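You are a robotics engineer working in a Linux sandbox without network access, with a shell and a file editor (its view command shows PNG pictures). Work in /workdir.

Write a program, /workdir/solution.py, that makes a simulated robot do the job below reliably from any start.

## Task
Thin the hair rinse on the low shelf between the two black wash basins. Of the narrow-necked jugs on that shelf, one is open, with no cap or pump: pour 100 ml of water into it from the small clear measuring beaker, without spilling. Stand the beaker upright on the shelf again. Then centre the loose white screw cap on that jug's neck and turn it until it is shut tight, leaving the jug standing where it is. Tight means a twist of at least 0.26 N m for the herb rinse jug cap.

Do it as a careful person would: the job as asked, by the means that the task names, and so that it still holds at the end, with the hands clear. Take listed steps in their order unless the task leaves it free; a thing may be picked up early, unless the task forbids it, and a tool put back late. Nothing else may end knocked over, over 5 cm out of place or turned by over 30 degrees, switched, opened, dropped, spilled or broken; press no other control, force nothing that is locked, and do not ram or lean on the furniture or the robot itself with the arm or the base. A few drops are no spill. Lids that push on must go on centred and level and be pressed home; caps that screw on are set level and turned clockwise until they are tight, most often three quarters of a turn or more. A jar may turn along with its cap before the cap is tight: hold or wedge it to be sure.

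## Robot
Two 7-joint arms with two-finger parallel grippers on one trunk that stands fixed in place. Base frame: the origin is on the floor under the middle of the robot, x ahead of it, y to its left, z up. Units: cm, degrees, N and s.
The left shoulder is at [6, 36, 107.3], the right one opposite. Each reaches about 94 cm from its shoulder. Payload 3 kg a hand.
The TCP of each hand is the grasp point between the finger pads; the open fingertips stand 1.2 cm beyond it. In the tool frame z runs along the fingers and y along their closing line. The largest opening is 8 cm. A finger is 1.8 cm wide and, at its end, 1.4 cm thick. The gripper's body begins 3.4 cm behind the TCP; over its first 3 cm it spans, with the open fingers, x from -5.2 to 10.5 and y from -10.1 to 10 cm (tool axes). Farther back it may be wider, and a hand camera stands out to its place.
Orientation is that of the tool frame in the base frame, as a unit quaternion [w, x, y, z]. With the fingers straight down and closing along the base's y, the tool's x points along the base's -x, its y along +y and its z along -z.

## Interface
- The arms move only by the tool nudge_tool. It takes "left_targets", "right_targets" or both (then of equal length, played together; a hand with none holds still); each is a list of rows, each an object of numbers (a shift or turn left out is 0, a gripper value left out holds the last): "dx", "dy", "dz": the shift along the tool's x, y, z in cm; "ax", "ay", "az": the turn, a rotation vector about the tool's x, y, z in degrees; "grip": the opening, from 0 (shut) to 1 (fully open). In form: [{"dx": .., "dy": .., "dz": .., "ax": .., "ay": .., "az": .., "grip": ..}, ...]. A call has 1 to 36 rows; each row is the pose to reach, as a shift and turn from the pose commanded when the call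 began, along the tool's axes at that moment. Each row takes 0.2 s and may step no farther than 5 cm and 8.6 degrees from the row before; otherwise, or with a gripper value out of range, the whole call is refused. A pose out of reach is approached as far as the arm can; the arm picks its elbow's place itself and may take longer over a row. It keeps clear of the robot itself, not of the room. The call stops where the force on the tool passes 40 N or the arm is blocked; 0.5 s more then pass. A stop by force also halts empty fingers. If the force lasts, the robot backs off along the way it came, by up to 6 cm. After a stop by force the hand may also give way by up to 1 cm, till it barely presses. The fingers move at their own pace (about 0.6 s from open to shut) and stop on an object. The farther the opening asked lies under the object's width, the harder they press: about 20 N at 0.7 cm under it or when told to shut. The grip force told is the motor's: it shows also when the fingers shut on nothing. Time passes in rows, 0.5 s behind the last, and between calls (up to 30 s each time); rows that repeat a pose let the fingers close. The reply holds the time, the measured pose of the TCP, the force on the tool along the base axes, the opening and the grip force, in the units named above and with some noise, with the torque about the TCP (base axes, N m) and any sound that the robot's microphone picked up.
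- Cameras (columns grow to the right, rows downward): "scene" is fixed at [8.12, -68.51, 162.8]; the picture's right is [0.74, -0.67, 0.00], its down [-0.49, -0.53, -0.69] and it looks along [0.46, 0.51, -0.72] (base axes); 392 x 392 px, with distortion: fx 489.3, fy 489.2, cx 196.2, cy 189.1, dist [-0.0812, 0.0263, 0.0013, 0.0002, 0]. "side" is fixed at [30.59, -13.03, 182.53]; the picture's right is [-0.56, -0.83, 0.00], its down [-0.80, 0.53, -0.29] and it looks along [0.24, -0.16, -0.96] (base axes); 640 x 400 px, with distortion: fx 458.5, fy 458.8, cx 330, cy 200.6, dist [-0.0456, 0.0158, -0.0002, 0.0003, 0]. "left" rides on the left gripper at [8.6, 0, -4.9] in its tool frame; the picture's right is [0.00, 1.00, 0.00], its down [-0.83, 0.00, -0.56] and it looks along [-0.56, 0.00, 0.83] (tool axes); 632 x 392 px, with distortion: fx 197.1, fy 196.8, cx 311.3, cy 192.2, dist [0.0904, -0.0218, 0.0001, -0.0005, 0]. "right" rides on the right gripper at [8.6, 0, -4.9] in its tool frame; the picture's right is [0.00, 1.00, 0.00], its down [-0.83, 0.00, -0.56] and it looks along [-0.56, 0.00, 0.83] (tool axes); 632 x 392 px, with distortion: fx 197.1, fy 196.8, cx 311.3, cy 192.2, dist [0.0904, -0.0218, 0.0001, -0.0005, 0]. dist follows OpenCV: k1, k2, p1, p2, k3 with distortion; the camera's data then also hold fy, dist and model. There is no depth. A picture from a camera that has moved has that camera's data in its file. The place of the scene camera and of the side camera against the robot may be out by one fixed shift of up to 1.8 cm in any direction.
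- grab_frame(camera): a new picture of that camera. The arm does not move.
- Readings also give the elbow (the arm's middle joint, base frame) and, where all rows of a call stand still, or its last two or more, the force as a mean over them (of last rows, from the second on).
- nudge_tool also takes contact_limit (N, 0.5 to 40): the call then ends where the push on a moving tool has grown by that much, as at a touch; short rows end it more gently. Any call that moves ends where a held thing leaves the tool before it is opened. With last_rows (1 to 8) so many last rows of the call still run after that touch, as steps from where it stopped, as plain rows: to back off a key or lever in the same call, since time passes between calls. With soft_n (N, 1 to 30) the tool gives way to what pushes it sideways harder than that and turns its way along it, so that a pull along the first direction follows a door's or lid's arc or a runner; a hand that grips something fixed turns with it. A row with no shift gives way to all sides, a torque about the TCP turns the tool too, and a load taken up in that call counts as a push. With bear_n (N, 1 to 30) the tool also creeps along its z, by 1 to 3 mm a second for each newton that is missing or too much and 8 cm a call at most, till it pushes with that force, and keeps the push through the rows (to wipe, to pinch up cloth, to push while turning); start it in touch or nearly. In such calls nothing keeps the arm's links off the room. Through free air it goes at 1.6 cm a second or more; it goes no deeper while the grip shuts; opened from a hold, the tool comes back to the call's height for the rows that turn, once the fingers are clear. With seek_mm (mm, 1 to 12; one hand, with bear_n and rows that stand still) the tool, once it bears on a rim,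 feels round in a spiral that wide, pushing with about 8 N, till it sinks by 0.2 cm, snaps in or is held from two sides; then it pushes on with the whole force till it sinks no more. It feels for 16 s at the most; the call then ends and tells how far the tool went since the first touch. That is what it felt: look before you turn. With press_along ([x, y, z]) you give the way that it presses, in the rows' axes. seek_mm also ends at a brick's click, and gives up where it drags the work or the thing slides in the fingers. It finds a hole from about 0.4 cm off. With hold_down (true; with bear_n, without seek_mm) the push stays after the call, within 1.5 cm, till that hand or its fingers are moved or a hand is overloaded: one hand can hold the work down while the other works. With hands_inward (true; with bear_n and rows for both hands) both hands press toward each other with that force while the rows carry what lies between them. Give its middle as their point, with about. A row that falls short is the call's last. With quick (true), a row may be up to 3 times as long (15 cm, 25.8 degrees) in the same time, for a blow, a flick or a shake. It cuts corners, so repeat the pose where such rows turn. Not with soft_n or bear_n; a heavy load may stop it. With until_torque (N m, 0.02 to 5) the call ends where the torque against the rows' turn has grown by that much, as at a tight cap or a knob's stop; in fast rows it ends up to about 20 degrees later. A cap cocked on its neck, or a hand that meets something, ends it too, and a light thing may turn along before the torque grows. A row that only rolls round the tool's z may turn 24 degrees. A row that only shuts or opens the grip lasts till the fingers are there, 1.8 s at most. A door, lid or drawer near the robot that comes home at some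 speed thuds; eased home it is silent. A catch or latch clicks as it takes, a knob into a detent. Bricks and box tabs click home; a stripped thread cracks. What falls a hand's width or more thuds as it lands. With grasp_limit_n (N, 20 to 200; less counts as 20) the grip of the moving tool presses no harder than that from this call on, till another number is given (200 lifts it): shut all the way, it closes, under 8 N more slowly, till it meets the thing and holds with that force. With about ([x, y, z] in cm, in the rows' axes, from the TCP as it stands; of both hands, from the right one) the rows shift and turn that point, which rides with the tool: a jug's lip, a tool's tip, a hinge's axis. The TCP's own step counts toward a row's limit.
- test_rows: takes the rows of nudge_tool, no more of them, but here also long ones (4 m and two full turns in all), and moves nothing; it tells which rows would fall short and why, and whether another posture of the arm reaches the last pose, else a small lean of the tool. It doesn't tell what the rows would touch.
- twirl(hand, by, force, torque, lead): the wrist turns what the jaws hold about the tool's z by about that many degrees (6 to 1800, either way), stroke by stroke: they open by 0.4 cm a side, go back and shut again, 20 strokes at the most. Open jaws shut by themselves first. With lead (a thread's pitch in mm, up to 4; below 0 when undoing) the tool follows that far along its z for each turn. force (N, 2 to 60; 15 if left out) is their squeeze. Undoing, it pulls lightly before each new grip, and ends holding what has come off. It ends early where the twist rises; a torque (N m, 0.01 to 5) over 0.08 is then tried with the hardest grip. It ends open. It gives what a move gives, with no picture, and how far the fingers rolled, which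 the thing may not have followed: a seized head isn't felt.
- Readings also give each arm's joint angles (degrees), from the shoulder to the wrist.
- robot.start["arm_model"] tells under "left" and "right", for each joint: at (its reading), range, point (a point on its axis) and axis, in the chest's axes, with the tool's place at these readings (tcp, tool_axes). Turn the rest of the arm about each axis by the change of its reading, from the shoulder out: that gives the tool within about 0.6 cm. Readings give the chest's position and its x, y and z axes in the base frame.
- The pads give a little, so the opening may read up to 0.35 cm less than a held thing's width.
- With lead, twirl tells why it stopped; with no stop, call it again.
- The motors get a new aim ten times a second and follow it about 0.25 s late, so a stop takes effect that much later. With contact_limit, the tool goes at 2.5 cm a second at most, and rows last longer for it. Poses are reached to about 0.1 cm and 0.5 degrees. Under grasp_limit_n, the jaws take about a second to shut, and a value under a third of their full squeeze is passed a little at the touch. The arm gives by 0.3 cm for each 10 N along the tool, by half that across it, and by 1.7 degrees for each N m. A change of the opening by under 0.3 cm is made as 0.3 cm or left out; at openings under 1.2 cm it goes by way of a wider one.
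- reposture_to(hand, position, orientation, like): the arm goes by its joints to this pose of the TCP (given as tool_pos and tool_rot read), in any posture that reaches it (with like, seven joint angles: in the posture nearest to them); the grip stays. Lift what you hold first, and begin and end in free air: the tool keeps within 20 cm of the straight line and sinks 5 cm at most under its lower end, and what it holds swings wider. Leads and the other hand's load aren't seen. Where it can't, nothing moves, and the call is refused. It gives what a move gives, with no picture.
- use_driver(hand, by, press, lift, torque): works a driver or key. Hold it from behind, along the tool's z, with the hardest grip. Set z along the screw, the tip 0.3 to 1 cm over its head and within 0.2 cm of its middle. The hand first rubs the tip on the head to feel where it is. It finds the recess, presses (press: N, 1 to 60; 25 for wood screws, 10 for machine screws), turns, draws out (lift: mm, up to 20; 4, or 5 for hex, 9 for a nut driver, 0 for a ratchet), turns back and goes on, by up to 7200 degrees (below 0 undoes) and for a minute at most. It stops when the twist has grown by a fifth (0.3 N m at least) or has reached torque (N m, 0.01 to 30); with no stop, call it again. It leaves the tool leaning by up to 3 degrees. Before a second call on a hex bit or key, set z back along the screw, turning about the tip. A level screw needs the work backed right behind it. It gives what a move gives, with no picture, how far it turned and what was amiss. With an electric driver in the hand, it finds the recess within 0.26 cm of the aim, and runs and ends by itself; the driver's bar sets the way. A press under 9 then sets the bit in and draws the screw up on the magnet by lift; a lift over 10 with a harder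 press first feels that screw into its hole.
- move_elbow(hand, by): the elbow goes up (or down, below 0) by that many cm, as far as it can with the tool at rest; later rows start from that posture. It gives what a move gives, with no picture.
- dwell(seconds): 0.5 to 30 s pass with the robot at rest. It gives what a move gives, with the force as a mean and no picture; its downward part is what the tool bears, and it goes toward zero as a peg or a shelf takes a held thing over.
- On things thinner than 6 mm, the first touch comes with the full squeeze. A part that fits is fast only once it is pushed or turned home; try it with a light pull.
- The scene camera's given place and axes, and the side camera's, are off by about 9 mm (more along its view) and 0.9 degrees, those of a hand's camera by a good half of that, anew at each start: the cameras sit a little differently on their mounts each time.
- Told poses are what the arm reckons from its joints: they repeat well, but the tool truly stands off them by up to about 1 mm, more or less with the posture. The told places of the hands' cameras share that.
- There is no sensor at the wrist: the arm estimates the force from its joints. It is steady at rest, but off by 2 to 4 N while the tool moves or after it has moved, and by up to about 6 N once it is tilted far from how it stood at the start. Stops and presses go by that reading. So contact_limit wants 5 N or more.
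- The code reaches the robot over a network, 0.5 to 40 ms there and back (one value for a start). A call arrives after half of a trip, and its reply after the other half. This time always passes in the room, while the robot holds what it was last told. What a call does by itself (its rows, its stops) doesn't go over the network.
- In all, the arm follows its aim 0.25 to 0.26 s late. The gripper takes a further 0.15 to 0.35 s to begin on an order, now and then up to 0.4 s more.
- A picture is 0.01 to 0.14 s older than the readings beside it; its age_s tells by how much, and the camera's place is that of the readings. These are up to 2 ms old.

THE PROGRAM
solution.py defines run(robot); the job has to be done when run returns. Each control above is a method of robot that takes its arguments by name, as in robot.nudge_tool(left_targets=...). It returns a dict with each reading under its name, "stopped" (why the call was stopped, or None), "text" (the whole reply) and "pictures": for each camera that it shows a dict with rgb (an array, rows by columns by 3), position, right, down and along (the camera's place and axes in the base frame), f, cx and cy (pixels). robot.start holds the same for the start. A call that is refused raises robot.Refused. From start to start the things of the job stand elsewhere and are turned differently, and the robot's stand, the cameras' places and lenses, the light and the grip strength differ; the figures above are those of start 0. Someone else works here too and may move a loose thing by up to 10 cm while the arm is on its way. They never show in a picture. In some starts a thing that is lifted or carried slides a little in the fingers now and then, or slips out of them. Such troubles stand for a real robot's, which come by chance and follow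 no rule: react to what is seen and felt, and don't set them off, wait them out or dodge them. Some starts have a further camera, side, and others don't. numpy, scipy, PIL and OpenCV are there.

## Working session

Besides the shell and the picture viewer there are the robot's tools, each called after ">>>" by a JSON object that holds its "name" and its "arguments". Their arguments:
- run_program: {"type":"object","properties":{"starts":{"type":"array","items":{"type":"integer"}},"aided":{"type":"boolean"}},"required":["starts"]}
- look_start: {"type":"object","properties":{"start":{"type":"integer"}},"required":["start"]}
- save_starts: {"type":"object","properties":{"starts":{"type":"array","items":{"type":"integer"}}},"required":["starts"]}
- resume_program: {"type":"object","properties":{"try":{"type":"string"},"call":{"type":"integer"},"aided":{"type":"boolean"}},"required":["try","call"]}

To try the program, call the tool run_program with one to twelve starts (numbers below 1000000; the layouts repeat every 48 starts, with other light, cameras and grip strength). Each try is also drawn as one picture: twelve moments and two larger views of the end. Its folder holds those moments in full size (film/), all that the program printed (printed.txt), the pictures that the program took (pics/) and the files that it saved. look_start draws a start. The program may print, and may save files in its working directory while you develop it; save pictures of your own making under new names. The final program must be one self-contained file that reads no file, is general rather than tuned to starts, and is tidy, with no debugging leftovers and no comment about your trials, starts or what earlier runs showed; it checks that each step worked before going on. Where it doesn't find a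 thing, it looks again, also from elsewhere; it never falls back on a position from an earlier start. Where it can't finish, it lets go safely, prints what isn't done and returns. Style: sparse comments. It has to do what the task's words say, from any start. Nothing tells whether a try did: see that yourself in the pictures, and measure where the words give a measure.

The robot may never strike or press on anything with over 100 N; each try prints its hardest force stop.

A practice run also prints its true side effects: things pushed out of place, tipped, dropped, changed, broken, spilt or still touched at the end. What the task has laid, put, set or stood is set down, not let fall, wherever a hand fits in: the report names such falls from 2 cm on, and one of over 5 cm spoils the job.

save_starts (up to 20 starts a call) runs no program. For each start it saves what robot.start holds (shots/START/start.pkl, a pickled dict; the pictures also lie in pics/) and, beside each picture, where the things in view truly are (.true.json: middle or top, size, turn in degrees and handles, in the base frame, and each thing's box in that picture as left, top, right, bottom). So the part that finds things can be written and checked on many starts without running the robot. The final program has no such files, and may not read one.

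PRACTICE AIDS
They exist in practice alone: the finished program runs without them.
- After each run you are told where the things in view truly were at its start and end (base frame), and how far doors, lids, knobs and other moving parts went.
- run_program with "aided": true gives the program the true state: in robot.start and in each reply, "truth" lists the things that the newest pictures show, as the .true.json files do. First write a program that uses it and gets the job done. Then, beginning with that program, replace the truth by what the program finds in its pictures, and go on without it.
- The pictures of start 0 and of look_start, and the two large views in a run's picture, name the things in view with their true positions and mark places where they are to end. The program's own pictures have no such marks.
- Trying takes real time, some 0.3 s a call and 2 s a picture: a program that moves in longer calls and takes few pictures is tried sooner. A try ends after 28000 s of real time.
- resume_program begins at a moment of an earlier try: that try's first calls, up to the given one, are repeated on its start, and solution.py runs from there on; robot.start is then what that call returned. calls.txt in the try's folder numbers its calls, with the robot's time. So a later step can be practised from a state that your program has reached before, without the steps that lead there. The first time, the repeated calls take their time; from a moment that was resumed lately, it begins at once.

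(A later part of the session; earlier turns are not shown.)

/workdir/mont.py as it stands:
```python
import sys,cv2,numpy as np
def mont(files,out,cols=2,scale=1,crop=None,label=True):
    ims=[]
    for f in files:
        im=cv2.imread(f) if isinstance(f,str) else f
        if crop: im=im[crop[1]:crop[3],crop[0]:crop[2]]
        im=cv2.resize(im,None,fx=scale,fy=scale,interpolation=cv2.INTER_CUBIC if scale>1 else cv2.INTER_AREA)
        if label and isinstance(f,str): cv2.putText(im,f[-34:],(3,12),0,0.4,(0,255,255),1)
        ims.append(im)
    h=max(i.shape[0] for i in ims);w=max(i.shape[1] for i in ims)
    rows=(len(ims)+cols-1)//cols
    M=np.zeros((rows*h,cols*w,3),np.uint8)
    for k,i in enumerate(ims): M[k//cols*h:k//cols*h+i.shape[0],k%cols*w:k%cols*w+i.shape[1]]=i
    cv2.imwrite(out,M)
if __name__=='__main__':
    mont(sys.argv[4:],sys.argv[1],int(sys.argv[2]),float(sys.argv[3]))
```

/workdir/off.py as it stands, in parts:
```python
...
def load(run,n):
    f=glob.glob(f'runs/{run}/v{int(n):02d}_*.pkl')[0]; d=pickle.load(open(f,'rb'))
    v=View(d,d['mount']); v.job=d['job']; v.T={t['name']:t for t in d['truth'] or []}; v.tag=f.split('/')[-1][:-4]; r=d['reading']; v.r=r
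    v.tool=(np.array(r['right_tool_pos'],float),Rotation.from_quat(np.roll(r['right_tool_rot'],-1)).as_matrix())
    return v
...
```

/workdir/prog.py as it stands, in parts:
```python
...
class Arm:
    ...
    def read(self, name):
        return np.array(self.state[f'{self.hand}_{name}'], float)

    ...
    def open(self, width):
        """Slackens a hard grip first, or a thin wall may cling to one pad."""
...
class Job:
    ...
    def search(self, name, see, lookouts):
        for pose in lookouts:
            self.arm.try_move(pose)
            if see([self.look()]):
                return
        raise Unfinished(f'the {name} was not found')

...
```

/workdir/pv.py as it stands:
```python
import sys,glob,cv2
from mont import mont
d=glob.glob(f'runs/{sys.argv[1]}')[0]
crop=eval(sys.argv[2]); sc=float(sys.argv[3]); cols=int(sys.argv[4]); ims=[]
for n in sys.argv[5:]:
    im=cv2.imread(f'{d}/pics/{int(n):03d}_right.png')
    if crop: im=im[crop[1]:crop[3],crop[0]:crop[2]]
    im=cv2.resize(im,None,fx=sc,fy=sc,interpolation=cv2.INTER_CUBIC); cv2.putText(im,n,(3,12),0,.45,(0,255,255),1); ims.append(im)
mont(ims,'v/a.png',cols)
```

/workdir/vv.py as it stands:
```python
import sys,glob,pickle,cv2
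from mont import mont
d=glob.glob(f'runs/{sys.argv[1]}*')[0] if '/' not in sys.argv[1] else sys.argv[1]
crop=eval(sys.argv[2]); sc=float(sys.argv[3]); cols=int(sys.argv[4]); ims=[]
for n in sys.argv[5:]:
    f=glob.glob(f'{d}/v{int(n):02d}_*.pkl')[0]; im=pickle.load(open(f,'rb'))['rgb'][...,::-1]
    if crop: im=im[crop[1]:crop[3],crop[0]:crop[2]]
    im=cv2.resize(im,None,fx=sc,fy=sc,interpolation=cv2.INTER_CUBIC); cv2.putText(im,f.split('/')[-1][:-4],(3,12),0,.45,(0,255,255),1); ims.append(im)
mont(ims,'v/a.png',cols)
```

```bash
cd /workdir && for r in 020_start0 020_start8 020_start11 020_start12 020_start13 021_start18 021_start20 023_start81; do echo "== $r"; grep -E "^  \[[0-9]+ (pour|lift|add_water|stand_beaker|take_beaker)|^track|left the tool" runs/$r/log.txt | sed -E 's/ q=[^ ]*//; s/ J\[.*//; s/ g=[0-9.]+//' | tr '\n' ' ' | sed -E 's/  \[/\n/g' | sed -n '4,17p' | awk '{printf "%s %s %s %s %s; ",substr($2,1,4),$3,$4,$5,$7}' | sed -E 's/B\[[^]]*\]\/-?[0-9]+\//T/g'; echo; done
```

```text
== 020_start0
take t=55.8 w=8.0 T0 ; add_ t=61.9 w=6.44 T0 [0.08,-0.02,-0.09,-0.40,-0.30]; pour t=68.4 w=6.31 T27 [0.21,0.19,-0.09,-13.75,-6.74]; pour t=71.7 w=6.31 T44 [-0.35,0.29,0.16,3.11,2.29]; pour t=77.9 w=6.31 T51 [-0.31,0.04,0.33,-1.07,2.85]; pour t=83.2 w=6.31 T59 [-0.34,0.26,0.12,2.83,0.80]; pour t=88.4 w=6.31 T68 [0.82,0.21,0.10,3.33,1.85]; pour t=93.6 w=6.28 T75 [0.07,0.03,0.46,-6.72,-3.03]; pour t=96.1 w=6.27 T77 [0.53,-0.27,0.54,-0.04,4.64]; stan t=106.4 w=6.21 T11 [-0.02,-0.06,-0.16,-21.53,3.42]; stan t=113.2 w=6.14 T0 [-0.29,0.09,0.54,7.98,-11.13]; stan t=119.5 w=8.0 T2 ; stan t=121.7 w=8.0 T3 ; stan t=125.2 w=8.0 T0 ; 
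== 020_start8
take t=56.3 w=8.0 T0 ; add_ t=62.1 w=6.41 T1 [0.16,-0.05,0.06,-0.38,-0.21]; pour t=68.6 w=6.36 T29 [0.50,-0.01,0.10,-1.23,0.04]; pour t=71.9 w=6.36 T42 [-0.02,0.01,-0.01,0.35,-0.01]; pour t=78.1 w=6.36 T51 [0.08,0.01,-0.09,-1.97,0.75]; pour t=83.4 w=6.35 T58 [0.15,0.03,-0.08,-2.74,-0.31]; pour t=88.6 w=6.3 T66 [0.32,0.05,-0.01,3.43,0.36]; pour t=92.3 w=6.28 T70 [0.37,0.19,-0.03,0.71,-3.85]; stan t=102.4 w=6.17 T11 [-0.02,-0.02,0.33,-4.92,5.54]; stan t=109.2 w=6.17 T2 [0.68,-0.09,0.24,4.64,6.75]; stan t=116.2 w=7.97 T2 ; stan t=118.4 w=7.97 T0 ; stan t=121.9 w=7.97 T0 ; take t=125.8 w=7.97 T0 ; 
== 020_start11
take t=58.0 w=7.99 T0 ; add_ t=63.6 w=6.43 T0 [0.00,-0.02,0.05,0.56,0.25]; pour t=70.2 w=6.43 T28 [0.03,-0.01,-0.04,-0.39,-0.50]; pour t=73.5 w=6.43 T44 [0.08,0.02,-0.05,-1.20,0.02]; pour t=79.8 w=6.43 T51 [0.05,-0.07,-0.07,-1.37,-0.40]; pour t=85.1 w=6.43 T60 [0.03,-0.05,-0.11,-0.30,0.62]; pour t=90.3 w=6.41 T67 [0.04,0.00,-0.06,-0.97,0.35]; pour t=95.4 w=6.38 T75 [0.21,0.08,0.13,-6.05,-0.48]; stan t=105.6 w=6.38 T12 [0.02,-0.06,-0.03,0.97,-0.34]; stan t=112.6 w=6.38 T0 [0.02,-0.03,-0.02,-0.44,-0.46]; stan t=119.2 w=7.99 T1 ; stan t=121.4 w=7.99 T1 ; stan t=124.9 w=7.98 T0 ; 
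== 020_start12
take t=57.7 w=8.0 T0 ; add_ t=63.3 w=6.29 T0 [-1.03,0.13,-0.09,6.41,6.75]; pour t=69.8 w=6.29 T28 [-1.11,0.04,0.03,0.21,0.92]; pour t=73.5 w=6.29 T41 [0.16,-0.03,-0.19,1.39,-1.67]; pour t=79.8 w=6.29 T49 [0.03,0.05,-0.09,0.85,2.09]; pour t=85.1 w=6.27 T53 [0.11,-0.00,-0.16,3.85,-2.69]; pour t=90.4 w=6.27 T62 [-0.23,0.01,0.25,5.86,1.44]; pour t=95.3 w=6.25 T68 [0.16,0.08,0.23,-1.68,-2.69]; stan t=105.3 w=6.25 T5 [0.15,-0.03,-0.27,7.57,-0.41]; stan t=111.8 w=6.25 T2 [-0.03,-0.02,-0.03,0.14,-0.63]; stan t=118.2 w=7.96 T0 ; stan t=120.4 w=7.96 T0 ; stan t=124.0 w=7.96 T0 ; take t=127.7 w=7.96 T0 ; 
== 020_start13
take t=56.0 w=8.0 T0 ; add_ t=61.9 w=6.44 T0 [-0.02,0.02,-0.07,0.26,0.10]; pour t=69.6 w=6.42 T27 [0.03,0.05,-0.18,1.81,0.60]; pour t=72.9 w=6.42 T43 [0.13,0.03,-0.20,-1.24,-0.51]; pour t=79.2 w=6.42 T51 [0.09,0.04,-0.18,-1.13,0.02]; pour t=84.5 w=6.42 T59 [-0.01,-0.02,-0.22,1.06,-0.06]; pour t=89.7 w=6.41 T67 [-0.03,0.15,-0.07,0.39,3.07]; pour t=94.5 w=6.4 T74 [0.26,0.08,0.22,8.77,-1.80]; stan t=104.7 w=6.31 T10 [0.79,0.04,-0.19,1.46,0.26]; stan t=111.1 w=6.31 T0 [-0.01,-0.02,-0.05,0.53,-0.16]; stan t=117.8 w=8.0 T0 ; stan t=119.9 w=8.0 T2 ; stan t=123.4 w=8.0 T0 ; 
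== 021_start18
take t=55.0 w=8.01 T0 ; take t=57.8 w=6.33 T0 ; add_ t=60.4 w=6.33 T0 [0.11,-0.02,-2.02]; pour t=67.7 w=6.16 T29 [0.08,0.11,-1.56]; pour t=71.2 w=6.16 T45 [0.08,0.21,-2.40]; pour t=75.8 w=6.16 T49 [0.11,0.17,-2.80]; pour t=79.6 w=6.16 T53 [0.13,0.20,-3.08]; pour t=83.2 w=6.16 T57 [0.16,0.16,-3.46]; pour t=87.1 w=6.16 T61 [0.10,0.22,-2.62]; pour t=90.8 w=6.16 T64 [0.10,0.17,-2.21]; pour t=94.7 w=6.12 T69 [-0.07,0.47,-2.57]; pour t=97.4 w=6.12 T70 [0.10,0.32,-4.07]; pour t=101.1 w=6.12 T74 [0.12,0.16,-3.62]; pour t=103.8 w=6.12 T73 [0.12,0.16,-3.63]; 
== 021_start20
take t=56.1 w=8.0 T0 ; take t=59.0 w=6.18 T0 ; add_ t=61.7 w=6.18 T0 [0.01,0.03,-1.16]; take t=74.4 w=8.0 T0 ; take t=78.5 w=8.0 T0 ; take t=82.2 w=8.0 T0 ; take t=86.2 w=6.37 T0 ; add_ t=89.0 w=6.37 T0 [-0.04,0.00,0.89]; pour t=95.6 w=6.37 T28 [0.02,-0.00,-0.18]; pour t=99.2 w=6.33 T43 [-0.00,-0.02,1.23]; pour t=103.7 w=6.33 T47 [0.04,-0.00,0.32]; pour t=107.6 w=6.33 T51 [0.05,-0.00,0.70]; pour t=111.4 w=6.33 T55 [0.01,-0.00,0.23]; pour t=115.0 w=6.33 T59 [0.02,0.01,0.77]; 
== 023_start81
take t=53.6 w=8.01  ; take t=56.4 w=6.36  ; add_ t=59.1 w=6.36 track 1.22; pour t=66.2 w=6.27 track 0.68; pour t=69.4 w=6.18 track 0.70; pour t=73.8 w=6.18 track 0.60; pour t=77.0 w=6.18 track 0.67; pour t=80.4 w=6.18 track 0.62; pour t=84.2 w=6.15 track 0.58; pour t=87.6 w=6.15 track 0.62; pour t=91.1 w=6.15 track 0.58; pour t=94.3 w=6.12 track 0.59; pour t=97.7 w=6.12 track 0.58; pour t=101.1 w=6.03 track 0.50; 
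```

```bash
cd /workdir && for s in 94 95 96; do echo "== $s"; tail -48 runs/044_start$s/calls.txt | awk '{printf "%s:%.1f%s ", $1, $2-p, substr($4,1,1); p=$2}'; echo; done; grep -E "^stroke|^seat|turn_cap|^final" runs/045_start96/log.txt | sed -E 's/ q=[^ ]*//; s/B\[[^ ]* //' | cut -c1-190; tail -32 runs/045_start96/nudges.txt | cut -c1-200 | sed 's/, /,/g'
```

```text
== 94
107:140.6g 108:5.0n 109:1.1d 110:0.0g 111:2.5n 112:3.4n 113:0.9n 114:1.7n 115:5.4n 116:1.1n 117:3.2n 118:1.0d 119:0.0g 120:5.7n 121:0.8n 122:1.0d 123:0.0g 124:1.1n 125:3.7n 126:1.1n 127:1.5n 128:0.8n 129:0.7n 130:2.0n 131:1.8n 132:3.5n 133:1.0n 134:1.1n 135:1.5n 136:3.6n 137:0.7n 138:2.0n 139:1.8n 140:3.5n 141:1.0n 142:1.1n 143:1.5n 144:3.0n 145:0.7n 146:1.6n 147:1.7n 148:3.4n 149:0.9n 150:1.1d 151:0.0g 152:1.5n 153:1.5n 154:3.8n 
== 95
107:144.9n 108:1.1d 109:0.0g 110:2.5n 111:3.5n 112:0.9n 113:1.2n 114:2.0n 115:5.3n 116:1.2n 117:3.1n 118:1.0d 119:0.1g 120:5.7n 121:0.7n 122:1.1d 123:0.0g 124:1.0n 125:3.3n 126:1.1n 127:1.5n 128:0.8n 129:0.7n 130:2.0n 131:1.8n 132:3.5n 133:0.9n 134:1.2n 135:1.5n 136:3.6n 137:0.7n 138:1.5n 139:1.8n 140:3.5n 141:0.9n 142:1.2n 143:1.5n 144:3.1n 145:0.8n 146:2.0n 147:1.8n 148:3.2n 149:0.9n 150:1.1d 151:0.0g 152:1.5n 153:1.5n 154:4.0n 
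== 96
110:149.4n 111:0.9n 112:1.7n 113:5.4n 114:1.1n 115:3.3n 116:1.0d 117:0.0g 118:5.7n 119:0.7n 120:1.1d 121:0.0g 122:1.0n 123:3.4n 124:1.1n 125:1.5n 126:0.7n 127:0.8n 128:1.5n 129:1.7n 130:3.5n 131:1.0n 132:1.7n 133:3.7n 134:0.7n 135:2.1n 136:1.7n 137:3.5n 138:0.9n 139:1.6n 140:2.9n 141:0.7n 142:1.9n 143:1.8n 144:4.3n 145:0.9n 146:2.2n 147:2.1n 148:0.7n 149:0.8n 150:1.5n 151:1.7n 152:1.4n 153:0.9n 154:1.0d 155:0.0g 156:2.2n 157:3.9n 
seat [0.10,0.06,0.65]
stroke 115 5 [0.03,-0.10,0.28] [-0.18,-0.25,115.16] 0.12 0.06 [-0.50,-0.40,3.60] None
  [36 turn_cap t=189.7 w=4.17 g=25.0 J[66.6,-30.8,78.9]/-94/0 C[66.7,-30.7,91.9]/-150/0
stroke 115 5 [-0.05,-0.07,0.06] [-0.43,-0.07,115.26] 0.11 0.18 [-2.40,-0.20,5.00] None
  [37 turn_cap t=204.7 w=4.09 g=25.1 J[66.6,-30.8,78.9]/-94/0 C[66.7,-30.7,91.8]/94/0
stroke 63 20.91 [0.27,-0.08,-0.15] [0.27,-0.54,54.82] 0.00 0.23 [0.40,-0.30,1.30] stopped in row 12 (right hand): the torque grew by the amount asked; the commanded pose is now the measured 
  [38 turn_cap t=220.3 w=4.09 g=23.1 J[66.7,-30.7,78.9]/-96/0 C[66.7,-30.6,91.7]/53/0
final [0.03,0.03,0.43] 0.58
153.1 shut<grasp n=3 grip=0.0 p=[53.0,-28.27,66.98] w=4.17 g=24.1 F=[-0.6,-0.8,1.7] M=[0.14,0.03,0.06] []
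159.5 follow<_dev_follow n=24 grip=None p=[52.99,-28.28,94.78] w=4.17 g=24.0 F=[0.2,-0.1,0.5] M=[0.09,0.02,0.1] []
160.6 follow<_dev_follow n=3 grip=None p=[53.05,-28.2,98.28] w=4.17 g=24.1 F=[-1.6,-0.5,-0.5] M=[0.13,-0.07,-0.07] []
163.7 follow<_dev_follow n=13 grip=None p=[63.65,-36.72,101.4] w=4.17 g=24.5 F=[-2.0,-0.2,1.1] M=[0.03,-0.02,-0.07] []
170.5 follow<_dev_follow n=24 grip=None p=[65.85,-30.77,94.85] w=4.17 g=23.8 F=[-1.5,0.0,0.7] M=[0.0,-0.07,0.12] []
171.2 follow<_dev_follow n=1 grip=None p=[66.62,-30.76,94.45] w=4.17 g=24.7 F=[-2.3,0.4,1.1] M=[0.13,0.05,0.16] []
173.3 follow<_dev_follow n=1 grip=None p=[66.56,-30.73,94.47] w=4.17 g=23.8 F=[-1.3,0.2,1.1] M=[0.16,0.08,0.16] []
176.9 follow<_dev_follow n=18 grip=None p=[66.68,-30.69,92.63] w=4.17 g=24.3 F=[2.3,0.7,1.8] M=[0.08,0.34,0.07] ["stopped in row 15 (right hand): the force on the tool changed by as much as was 
179.5 open<release n=3 grip=0.725 p=[66.58,-30.73,92.66] w=5.74 g=0.0 F=[0.6,-0.1,1.4] M=[0.12,0.18,0.11] []
180.2 follow<_dev_follow n=1 grip=None p=[66.74,-30.56,92.54] w=5.74 g=0.0 F=[-0.6,0.2,-0.8] M=[0.03,-0.01,0.13] []
181.0 follow<_dev_follow n=1 grip=None p=[66.72,-30.68,92.66] w=5.74 g=0.1 F=[0.0,0.1,0.6] M=[0.12,0.02,0.17] []
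182.5 shut<grasp n=3 grip=0.0 p=[66.75,-30.63,92.68] w=4.17 g=25.5 F=[0.4,0.5,0.7] M=[0.15,0.06,0.12] []
184.2 turn_cap<tighten n=6 grip=None p=[66.75,-30.63,92.67] w=4.17 g=25.1 F=[-1.3,0.3,4.8] M=[0.15,0.09,0.12] []
187.7 turn_cap<tighten n=15 grip=None p=[66.78,-30.69,92.56] w=4.17 g=24.9 F=[-0.5,-0.4,3.6] M=[0.17,0.19,0.06] []
188.7 ease<turn_cap n=2 grip=None p=[66.73,-30.68,92.56] w=4.17 g=24.5 F=[2.0,-1.6,1.9] M=[0.08,0.1,0.01] []
191.2 open<release n=3 grip=0.725 p=[66.76,-30.68,92.45] w=5.84 g=0.0 F=[0.6,-0.7,-0.8] M=[-0.04,0.19,0.09] []
194.8 follow<_dev_follow n=15 grip=None p=[66.77,-30.51,92.47] w=5.84 g=0.1 F=[0.0,-1.0,0.6] M=[0.23,0.1,0.04] []
195.5 follow<_dev_follow n=1 grip=None p=[66.69,-30.63,92.5] w=5.84 g=0.0 F=[-1.2,-0.1,1.3] M=[0.07,-0.04,0.05] []
197.5 shut<grasp n=3 grip=0.0 p=[66.7,-30.65,92.48] w=4.09 g=24.6 F=[-0.7,1.0,0.6] M=[0.07,0.0,0.09] []
199.2 turn_cap<tighten n=6 grip=None p=[66.71,-30.65,92.47] w=4.09 g=24.8 F=[-2.1,0.9,3.9] M=[0.09,0.05,0.11] []
202.8 turn_cap<tighten n=15 grip=None p=[66.7,-30.66,92.34] w=4.09 g=24.7 F=[-2.4,-0.2,5.0] M=[0.08,0.17,0.18] []
203.7 ease<turn_cap n=2 grip=None p=[66.7,-30.66,92.33] w=4.09 g=24.8 F=[-0.9,0.8,3.4] M=[0.07,0.15,0.17] []
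205.9 shut<open n=3 grip=0.0 p=[66.7,-30.66,92.33] w=4.09 g=24.9 F=[-0.9,0.8,3.3] M=[0.07,0.15,0.18] []
207.4 open<release n=3 grip=0.725 p=[66.71,-30.65,92.24] w=5.77 g=0.1 F=[-0.3,0.7,1.6] M=[0.09,0.2,0.18] []
210.3 follow<_dev_follow n=12 grip=None p=[66.8,-30.56,92.38] w=5.77 g=0.2 F=[0.0,-0.2,0.4] M=[0.24,0.05,0.02] []
211.1 follow<_dev_follow n=1 grip=None p=[66.73,-30.62,92.39] w=5.77 g=0.0 F=[1.8,-0.1,0.8] M=[0.19,0.27,0.04] []
213.0 shut<grasp n=3 grip=0.0 p=[66.73,-30.62,92.4] w=4.13 g=24.6 F=[1.9,-0.4,0.7] M=[0.19,0.28,0.07] []
214.7 turn_cap<tighten n=6 grip=None p=[66.75,-30.62,92.39] w=4.13 g=25.1 F=[-3.4,-2.5,20.4] M=[0.28,0.43,0.0] []
218.4 turn_cap<tighten n=13 grip=None p=[67.02,-30.67,92.13] w=4.09 g=23.4 F=[0.4,-0.3,1.3] M=[-0.03,0.28,0.23] ['stopped in row 12 (right hand): the torque grew by the amount asked; the command
219.3 ease<turn_cap n=2 grip=None p=[67.03,-30.67,92.13] w=4.09 g=23.2 F=[0.7,-1.0,1.0] M=[-0.03,0.31,0.21] []
223.2 open<release n=3 grip=1.0 p=[67.02,-30.67,92.13] w=7.98 g=0.0 F=[1.1,0.5,-0.2] M=[-0.06,0.36,0.2] []
226.9 follow<_dev_follow n=16 grip=None p=[52.64,-30.66,102.3] w=7.98 g=0.1 F=[1.9,0.3,0.1] M=[0.15,0.28,-0.02] []
```

```bash
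cd /workdir && cat > t27.py <<'E'
import glob,re,numpy as np
for d in sorted(glob.glob('runs/02[01]*')+glob.glob('runs/04[25]*')+glob.glob('runs/023*')):
    try: L=open(d+'/log.txt').read().split('\n')
    except FileNotFoundError: continue
    out=[]
    for l in L:
        if l.startswith('stroke'):
            t=l.split(); out.append(f's{t[1]} p{float(t[2]):.0f} r{float(t[4].split(",")[-1][:-1]):.0f} M{t[6]}{t[8][0]}')
        m=re.search(r'(turn_cap|withdraw).*J\[[^\]]*\]/([-\d]+)/\w+ C\[[^\]]*\]/([-\d]+)',l)
        if m: out.append(f'[{int(m[2])+94},{(int(m[3])-int(m[2]))%360}]')
    print(d[5:],' '.join(out))
E
python t27.py | cut -c1-210
```

```text
020_start0 s115 p5 r115 M0.11N [0,316] s115 p5 r115 M0.02N [0,201] s63 p17 r62 M0.65N [-12,161]
020_start11 s115 p5 r115 M0.14N [0,304] s115 p5 r115 M0.22N [0,189] s63 p22 r51 M0.09s [-2,149]
020_start12 s115 p5 r115 M0.05N [0,292] s115 p5 r115 M-0.06N [0,177] s63 p22 r51 M-0.05s [-12,137]
020_start13 s115 p5 r115 M-0.08N [0,335] s115 p5 r115 M-0.17N [0,220] s63 p22 r53 M-0.06s [-7,180]
020_start2 s115 p5 r115 M-0.03N [0,315] s115 p5 r115 M-0.01N [0,200] s63 p22 r45 M-0.05s [-4,161]
020_start3 s115 p5 r115 M-0.02N [0,304] s115 p5 r115 M-0.07N [0,189] s63 p18 r58 M0.11s [-4,149]
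020_start5 s115 p5 r115 M-0.11N [-1,305] s115 p5 r115 M0.04N [0,189] s63 p22 r54 M-0.03s [-7,149]
020_start7 s115 p5 r115 M0.08N [0,292] s115 p5 r115 M0.20N [0,178] s63 p22 r62 M1.00N [-12,137]
020_start8 s115 p5 r115 M0.09N [0,315] s115 p5 r115 M0.16N [0,200] s63 p22 r44 M0.21s [-3,161]
020_start9 s115 p5 r115 M-0.04N [0,304] s115 p5 r116 M0.07N [-2,190] s63 p22 r62 M0.60N [-13,150]
021_start14 s115 p5 r115 M0.06N [0,305] s115 p5 r115 M-0.08N [0,189] s63 p22 r49 M-0.02s [-6,149] [-6,149]
021_start16 s115 p5 r115 M0.07N [0,304] s115 p5 r115 M0.17N [0,189] s63 p22 r49 M0.13s [-7,150] [-7,150]
021_start17 s115 p5 r115 M-0.08N [0,305] s115 p5 r115 M-0.02N [0,189] s63 p22 r51 M-0.02s [-5,149] [-5,149]
021_start18 s115 p5 r115 M0.13N [0,320] s115 p5 r115 M-0.10N [0,206] s63 p22 r59 M0.17s [-10,165] [-10,165]
021_start19 s115 p5 r115 M0.11N [0,304] s115 p5 r115 M0.14N [0,189] s63 p22 r61 M0.63N [-8,149] [-8,149]
021_start20 [0,4] s115 p5 r115 M0.13N [0,305] s115 p5 r115 M0.17N [0,189] s63 p22 r62 M0.50N [-12,149] s20 p22 r20 M0.36N [-22,149] s20 p22 r11 M0.28s [-32,150] [-32,149]
021_start21 s115 p5 r114 M0.02N [0,305] s115 p5 r115 M-0.01N [0,189] s63 p16 r62 M0.38N [-15,149] s20 p17 r19 M0.36N [-20,149] [-20,149]
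021_start22 s115 p5 r115 M0.08N [0,317] s115 p5 r115 M0.06N [0,203] s63 p22 r56 M0.02s [-11,161] [-11,161]
021_start23 s115 p5 r115 M-0.02N [0,304] s115 p5 r115 M0.03N [0,189] s63 p20 r59 M0.16s [-8,149] [-8,149]
021_start25 s115 p5 r115 M0.09N [0,306] s115 p5 r115 M0.08N [0,190] s63 p22 r61 M-0.03s [-8,149] [-8,149]
023_start74 s115 p5 r115 M-0.03N s115 p5 r115 M0.02N s63 p22 r57 M0.06s
023_start75 s115 p5 r115 M0.14N s115 p5 r115 M0.08N s63 p19 r62 M0.58N
023_start76 s115 p5 r115 M0.14N s115 p5 r115 M-0.09N s63 p22 r54 M0.14s
023_start77 s115 p5 r115 M0.23N s115 p5 r115 M-0.02N s63 p22 r48 M0.01s
023_start78 
023_start79 s115 p5 r115 M0.03N s115 p5 r115 M-0.08N s63 p18 r62 M0.59N
023_start80 s115 p5 r115 M0.22N s115 p5 r115 M0.23N s63 p22 r45 M0.28s
023_start81 s115 p5 r115 M-0.19N s115 p5 r115 M-0.14N s63 p22 r61 M0.01s
023_start82 s115 p5 r115 M0.18N s115 p5 r115 M0.09N s63 p22 r56 M0.05s
023_start83 s115 p5 r115 M0.02N s115 p5 r115 M-0.03N s63 p22 r46 M0.09s
042_start84 s115 p5 r115 M-0.01N s115 p5 r115 M-0.17N s63 p22 r62 M0.54N
042_start85 s115 p5 r115 M0.11N s115 p5 r115 M0.19N s63 p22 r57 M0.06s
042_start86 s115 p5 r115 M0.23N s115 p5 r115 M0.15N s63 p20 r52 M0.05s
042_start87 s115 p5 r115 M0.01N s115 p5 r115 M0.01N s63 p22 r47 M-0.01s
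042_start88 s115 p5 r115 M-0.03N s115 p5 r115 M0.13N s63 p22 r45 M-0.04s
042_start89 s115 p5 r115 M0.07N s115 p5 r115 M0.13N s63 p22 r57 M0.18s
042_start90 s115 p5 r115 M0.08N s115 p5 r115 M0.02N s63 p22 r52 M0.08s
042_start91 s115 p5 r116 M0.06N s115 p5 r115 M-0.05N s63 p22 r43 M0.09s
042_start92 s115 p5 r115 M-0.09N s115 p5 r115 M0.05N s63 p22 r45 M0.02s
042_start93 s115 p5 r115 M0.17N s115 p5 r115 M-0.09N s63 p20 r62 M0.54N
045_start95 s115 p5 r115 M-0.09N [0,304] s115 p5 r115 M0.05N [0,189] s63 p22 r62 M0.68N [-15,150] [-15,150]
045_start96 s115 p5 r115 M0.06N [0,304] s115 p5 r115 M0.18N [0,188] s63 p21 r55 M0.23s [-2,149] [-2,149]
045_start99 s115 p5 r115 M-0.21N [0,304] s115 p5 r115 M-0.02N [0,188] s63 p20 r63 M0.44N [-8,149] [-8,149]
```

```bash
cd /workdir && cat > t28.py <<'E'
import glob,re,sys,numpy as np
for r in sys.argv[1:]:
  for d in sorted(glob.glob(f'runs/{r}*')):
    L=open(d+'/nudges.txt').read().split('\n')
    k=[i for i,l in enumerate(L) if 'ease<take_cap' in l][0]
    out=[]
    for l in L[k-2:k+2]:
        p=eval(re.search(r'p=(\[.*?\])',l)[1]); F=eval(re.search(r'F=(\[.*?\])',l)[1])
        out.append(f"{l.split()[1][:5]} z{p[2]:.2f} F{F[2]:.0f} w{re.search(r'w=(\S+)',l)[1]}")
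    plan=[l for l in open(d+'/log.txt') if l.startswith('cap plan')][0].strip()
    print(d[5:],' | '.join(out),plan)
E
python t28.py 042 045; python - <<'E'
import json,glob,cv2
from mont import mont
fs=sorted(glob.glob('runs/044_start95/pics/*_right.json'))[-6:]
for f in fs: print(f[-14:],json.load(open(f))['position'])
E
python vv.py 045_start96 "(100,0,530,392)" 0.9 4 35 36 37 38
```

```text
042_start84 follo z67.58 F1 w7.96 | follo z66.70 F0 w7.96 | ease< z66.90 F-1 w7.96 | shut< z66.93 F-1 w4.16 cap plan 1.36 [0, 0.7]
042_start85 follo z67.48 F0 w8.0 | follo z66.73 F-0 w8.0 | ease< z66.93 F-1 w8.0 | shut< z66.94 F-1 w4.08 cap plan 1.16 [-40, -0.7]
042_start86 follo z67.67 F-1 w7.97 | follo z66.74 F1 w7.97 | ease< z66.95 F1 w7.97 | shut< z66.94 F0 w4.15 cap plan 1.36 [0, 0.7]
042_start87 follo z67.79 F1 w7.99 | follo z66.74 F0 w7.99 | ease< z66.95 F-2 w7.99 | shut< z66.96 F-1 w4.14 cap plan 1.36 [0, 0.7]
042_start88 follo z67.60 F-1 w8.01 | follo z66.75 F0 w8.01 | ease< z66.92 F-1 w8.01 | shut< z66.93 F-1 w4.14 cap plan 1.36 [0, 0.7]
042_start89 follo z67.62 F0 w8.01 | follo z66.67 F0 w8.01 | ease< z66.91 F-0 w8.01 | shut< z66.92 F-0 w4.13 cap plan 1.36 [0, 0.7]
042_start90 follo z67.62 F-1 w8.0 | follo z66.76 F3 w8.0 | ease< z67.01 F1 w8.0 | shut< z67.05 F-0 w4.12 cap plan 1.36 [0, 0.7]
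042_start91 follo z67.68 F1 w8.01 | follo z66.76 F2 w8.01 | ease< z67.00 F-0 w8.01 | shut< z67.01 F-0 w4.11 cap plan 1.11 [-40, -0.7]
042_start92 follo z67.69 F1 w8.0 | follo z66.73 F1 w8.0 | ease< z66.95 F-2 w8.0 | shut< z66.94 F-1 w4.12 cap plan 1.36 [0, 0.7]
042_start93 follo z67.72 F-1 w7.99 | follo z66.77 F-0 w7.99 | ease< z67.00 F-1 w7.99 | shut< z67.02 F-1 w4.14 cap plan 1.36 [0, 0.7]
045_start95 follo z67.61 F1 w7.94 | follo z66.71 F-0 w7.94 | ease< z66.88 F-2 w7.94 | shut< z66.88 F-2 w4.13 cap plan 1.36 [0, 0.7]
045_start96 follo z67.87 F2 w8.01 | follo z66.75 F1 w8.01 | ease< z66.98 F1 w8.01 | shut< z66.98 F2 w4.17 cap plan 1.36 [0, 0.7]
045_start99 follo z67.53 F1 w7.99 | follo z66.76 F1 w7.99 | ease< z66.97 F0 w7.99 | shut< z66.97 F-1 w4.16 cap plan 1.36 [0, 0.7]
119_right.json [48.0, -12.53, 88.75]
126_right.json [54.35, -30.62, 105.14]
129_right.json [49.23, -28.09, 76.75]
141_right.json [68.04, -27.96, 106.02]
146_right.json [66.0, -37.61, 99.11]
178_right.json [63.2, -28.11, 96.97]
```

View /workdir/v/a.png

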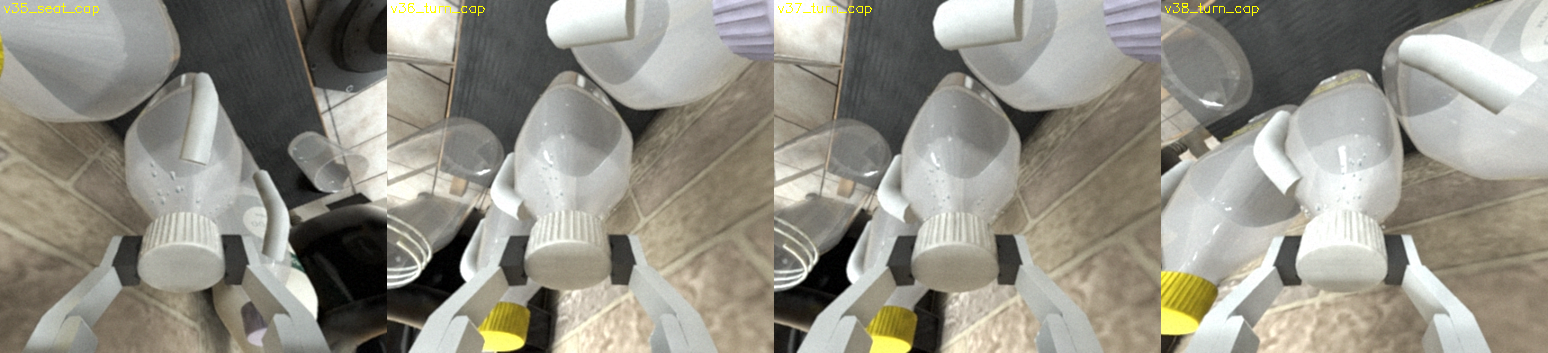

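```bash
cd /workdir && for s in 95 94; do echo "== $s"; awk '{printf "%s:%.1f%s ", $1, $2-p, substr($4,1,1); p=$2}' runs/044_start$s/calls.txt | sed -E 's/[0-9]+:1\.[01]d [0-9]+:0\.[01]g/L/g'; echo; done; python pv.py 044_start95 "None" 0.75 3 107 110 119 129 141 178; ls runs/044_start95/pics/*.png | tail -14 | xargs -n1 basename | tr '\n' ' '
```

```text
== 95
1:3.4n 2:3.3n L 5:2.0n L 8:1.9n L 11:2.6n L 14:2.1n L 17:2.0n L 20:2.6n L 23:1.9n L 26:2.1n L 29:9.9n 30:2.9r 31:0.8n 32:0.7n L 35:0.3t 36:2.1n L 39:2.7n L 42:2.3n L 45:1.7n L 48:5.4n L 51:2.2n L 54:1.1n 55:2.3n L 58:2.5n L 61:2.5n L 64:2.6n L 67:2.4n L 70:2.7n L 73:2.4n L 76:2.4n L 79:0.8n L 82:1.6d 83:3.4n 84:2.7n L 87:1.9t 88:3.7n L 91:1.3n 92:3.4n 93:1.1n 94:1.5n 95:1.2n L 98:2.6n L 101:2.7n 102:3.0r 103:0.7n 104:1.4n L 107:4.7n L 110:2.5n 111:3.5n 112:0.9n 113:1.2n 114:2.0n 115:5.3n 116:1.2n 117:3.1n L 120:5.7n 121:0.7n L 124:1.0n 125:3.3n 126:1.1n 127:1.5n 128:0.8n 129:0.7n 130:2.0n 131:1.8n 132:3.5n 133:0.9n 134:1.2n 135:1.5n 136:3.6n 137:0.7n 138:1.5n 139:1.8n 140:3.5n 141:0.9n 142:1.2n 143:1.5n 144:3.1n 145:0.8n 146:2.0n 147:1.8n 148:3.2n 149:0.9n L 152:1.5n 153:1.5n 154:4.0n 
== 94
1:3.4n 2:2.7n L 5:2.1n L 8:2.0n L 11:2.5n L 14:2.0n L 17:1.9n L 20:2.6n L 23:2.1n L 26:2.0n L 29:10.2n 30:3.0r 31:0.7n 32:0.8n L 35:0.3t 36:2.3n L 39:2.7n L 42:1.8n L 45:1.7n L 48:5.5n 49:0.9n L 52:2.2n L 55:1.1n 56:2.4n L 59:2.5n L 62:2.5n L 65:2.3n L 68:2.5n L 71:2.7n L 74:2.4n L 77:2.6n L 80:0.8n L 83:1.6d 84:3.5n 85:2.8n L 88:1.7t 89:3.7n L 92:1.2n 93:3.2n 94:1.1n 95:1.4n 96:1.1n L 99:2.6n L 102:2.7n 103:2.9r 104:0.7n 105:1.4n L 108:5.0n L 111:2.5n 112:3.4n 113:0.9n 114:1.7n 115:5.4n 116:1.1n 117:3.2n L 120:5.7n 121:0.8n L 124:1.1n 125:3.7n 126:1.1n 127:1.5n 128:0.8n 129:0.7n 130:2.0n 131:1.8n 132:3.5n 133:1.0n 134:1.1n 135:1.5n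 136:3.6n 137:0.7n 138:2.0n 139:1.8n 140:3.5n 141:1.0n 142:1.1n 143:1.5n 144:3.0n 145:0.7n 146:1.6n 147:1.7n 148:3.4n 149:0.9n L 152:1.5n 153:1.5n 154:3.8n 
082_right.png 086_right.png 089_right.png 093_right.png 096_right.png 102_right.png 107_right.png 115_right.png 119_right.png 126_right.png 129_right.png 141_right.png 146_right.png 178_right.png [ WARN:0@0.032] global loadsave.cpp:275 findDecoder imread_('runs/044_start95/pics/110_right.png'): can't open/read file: check file path/integrity
Traceback (most recent call last):
  File "/workdir/pv.py", line 8, in <module>
    im=cv2.resize(im,None,fx=sc,fy=sc,interpolation=cv2.INTER_CUBIC); cv2.putText(im,n,(3,12),0,.45,(0,255,255),1); ims.append(im)
cv2.error: OpenCV(4.12.0) /io/opencv/modules/imgproc/src/resize.cpp:4208: error: (-215:Assertion failed) !ssize.empty() in function 'resize'
```

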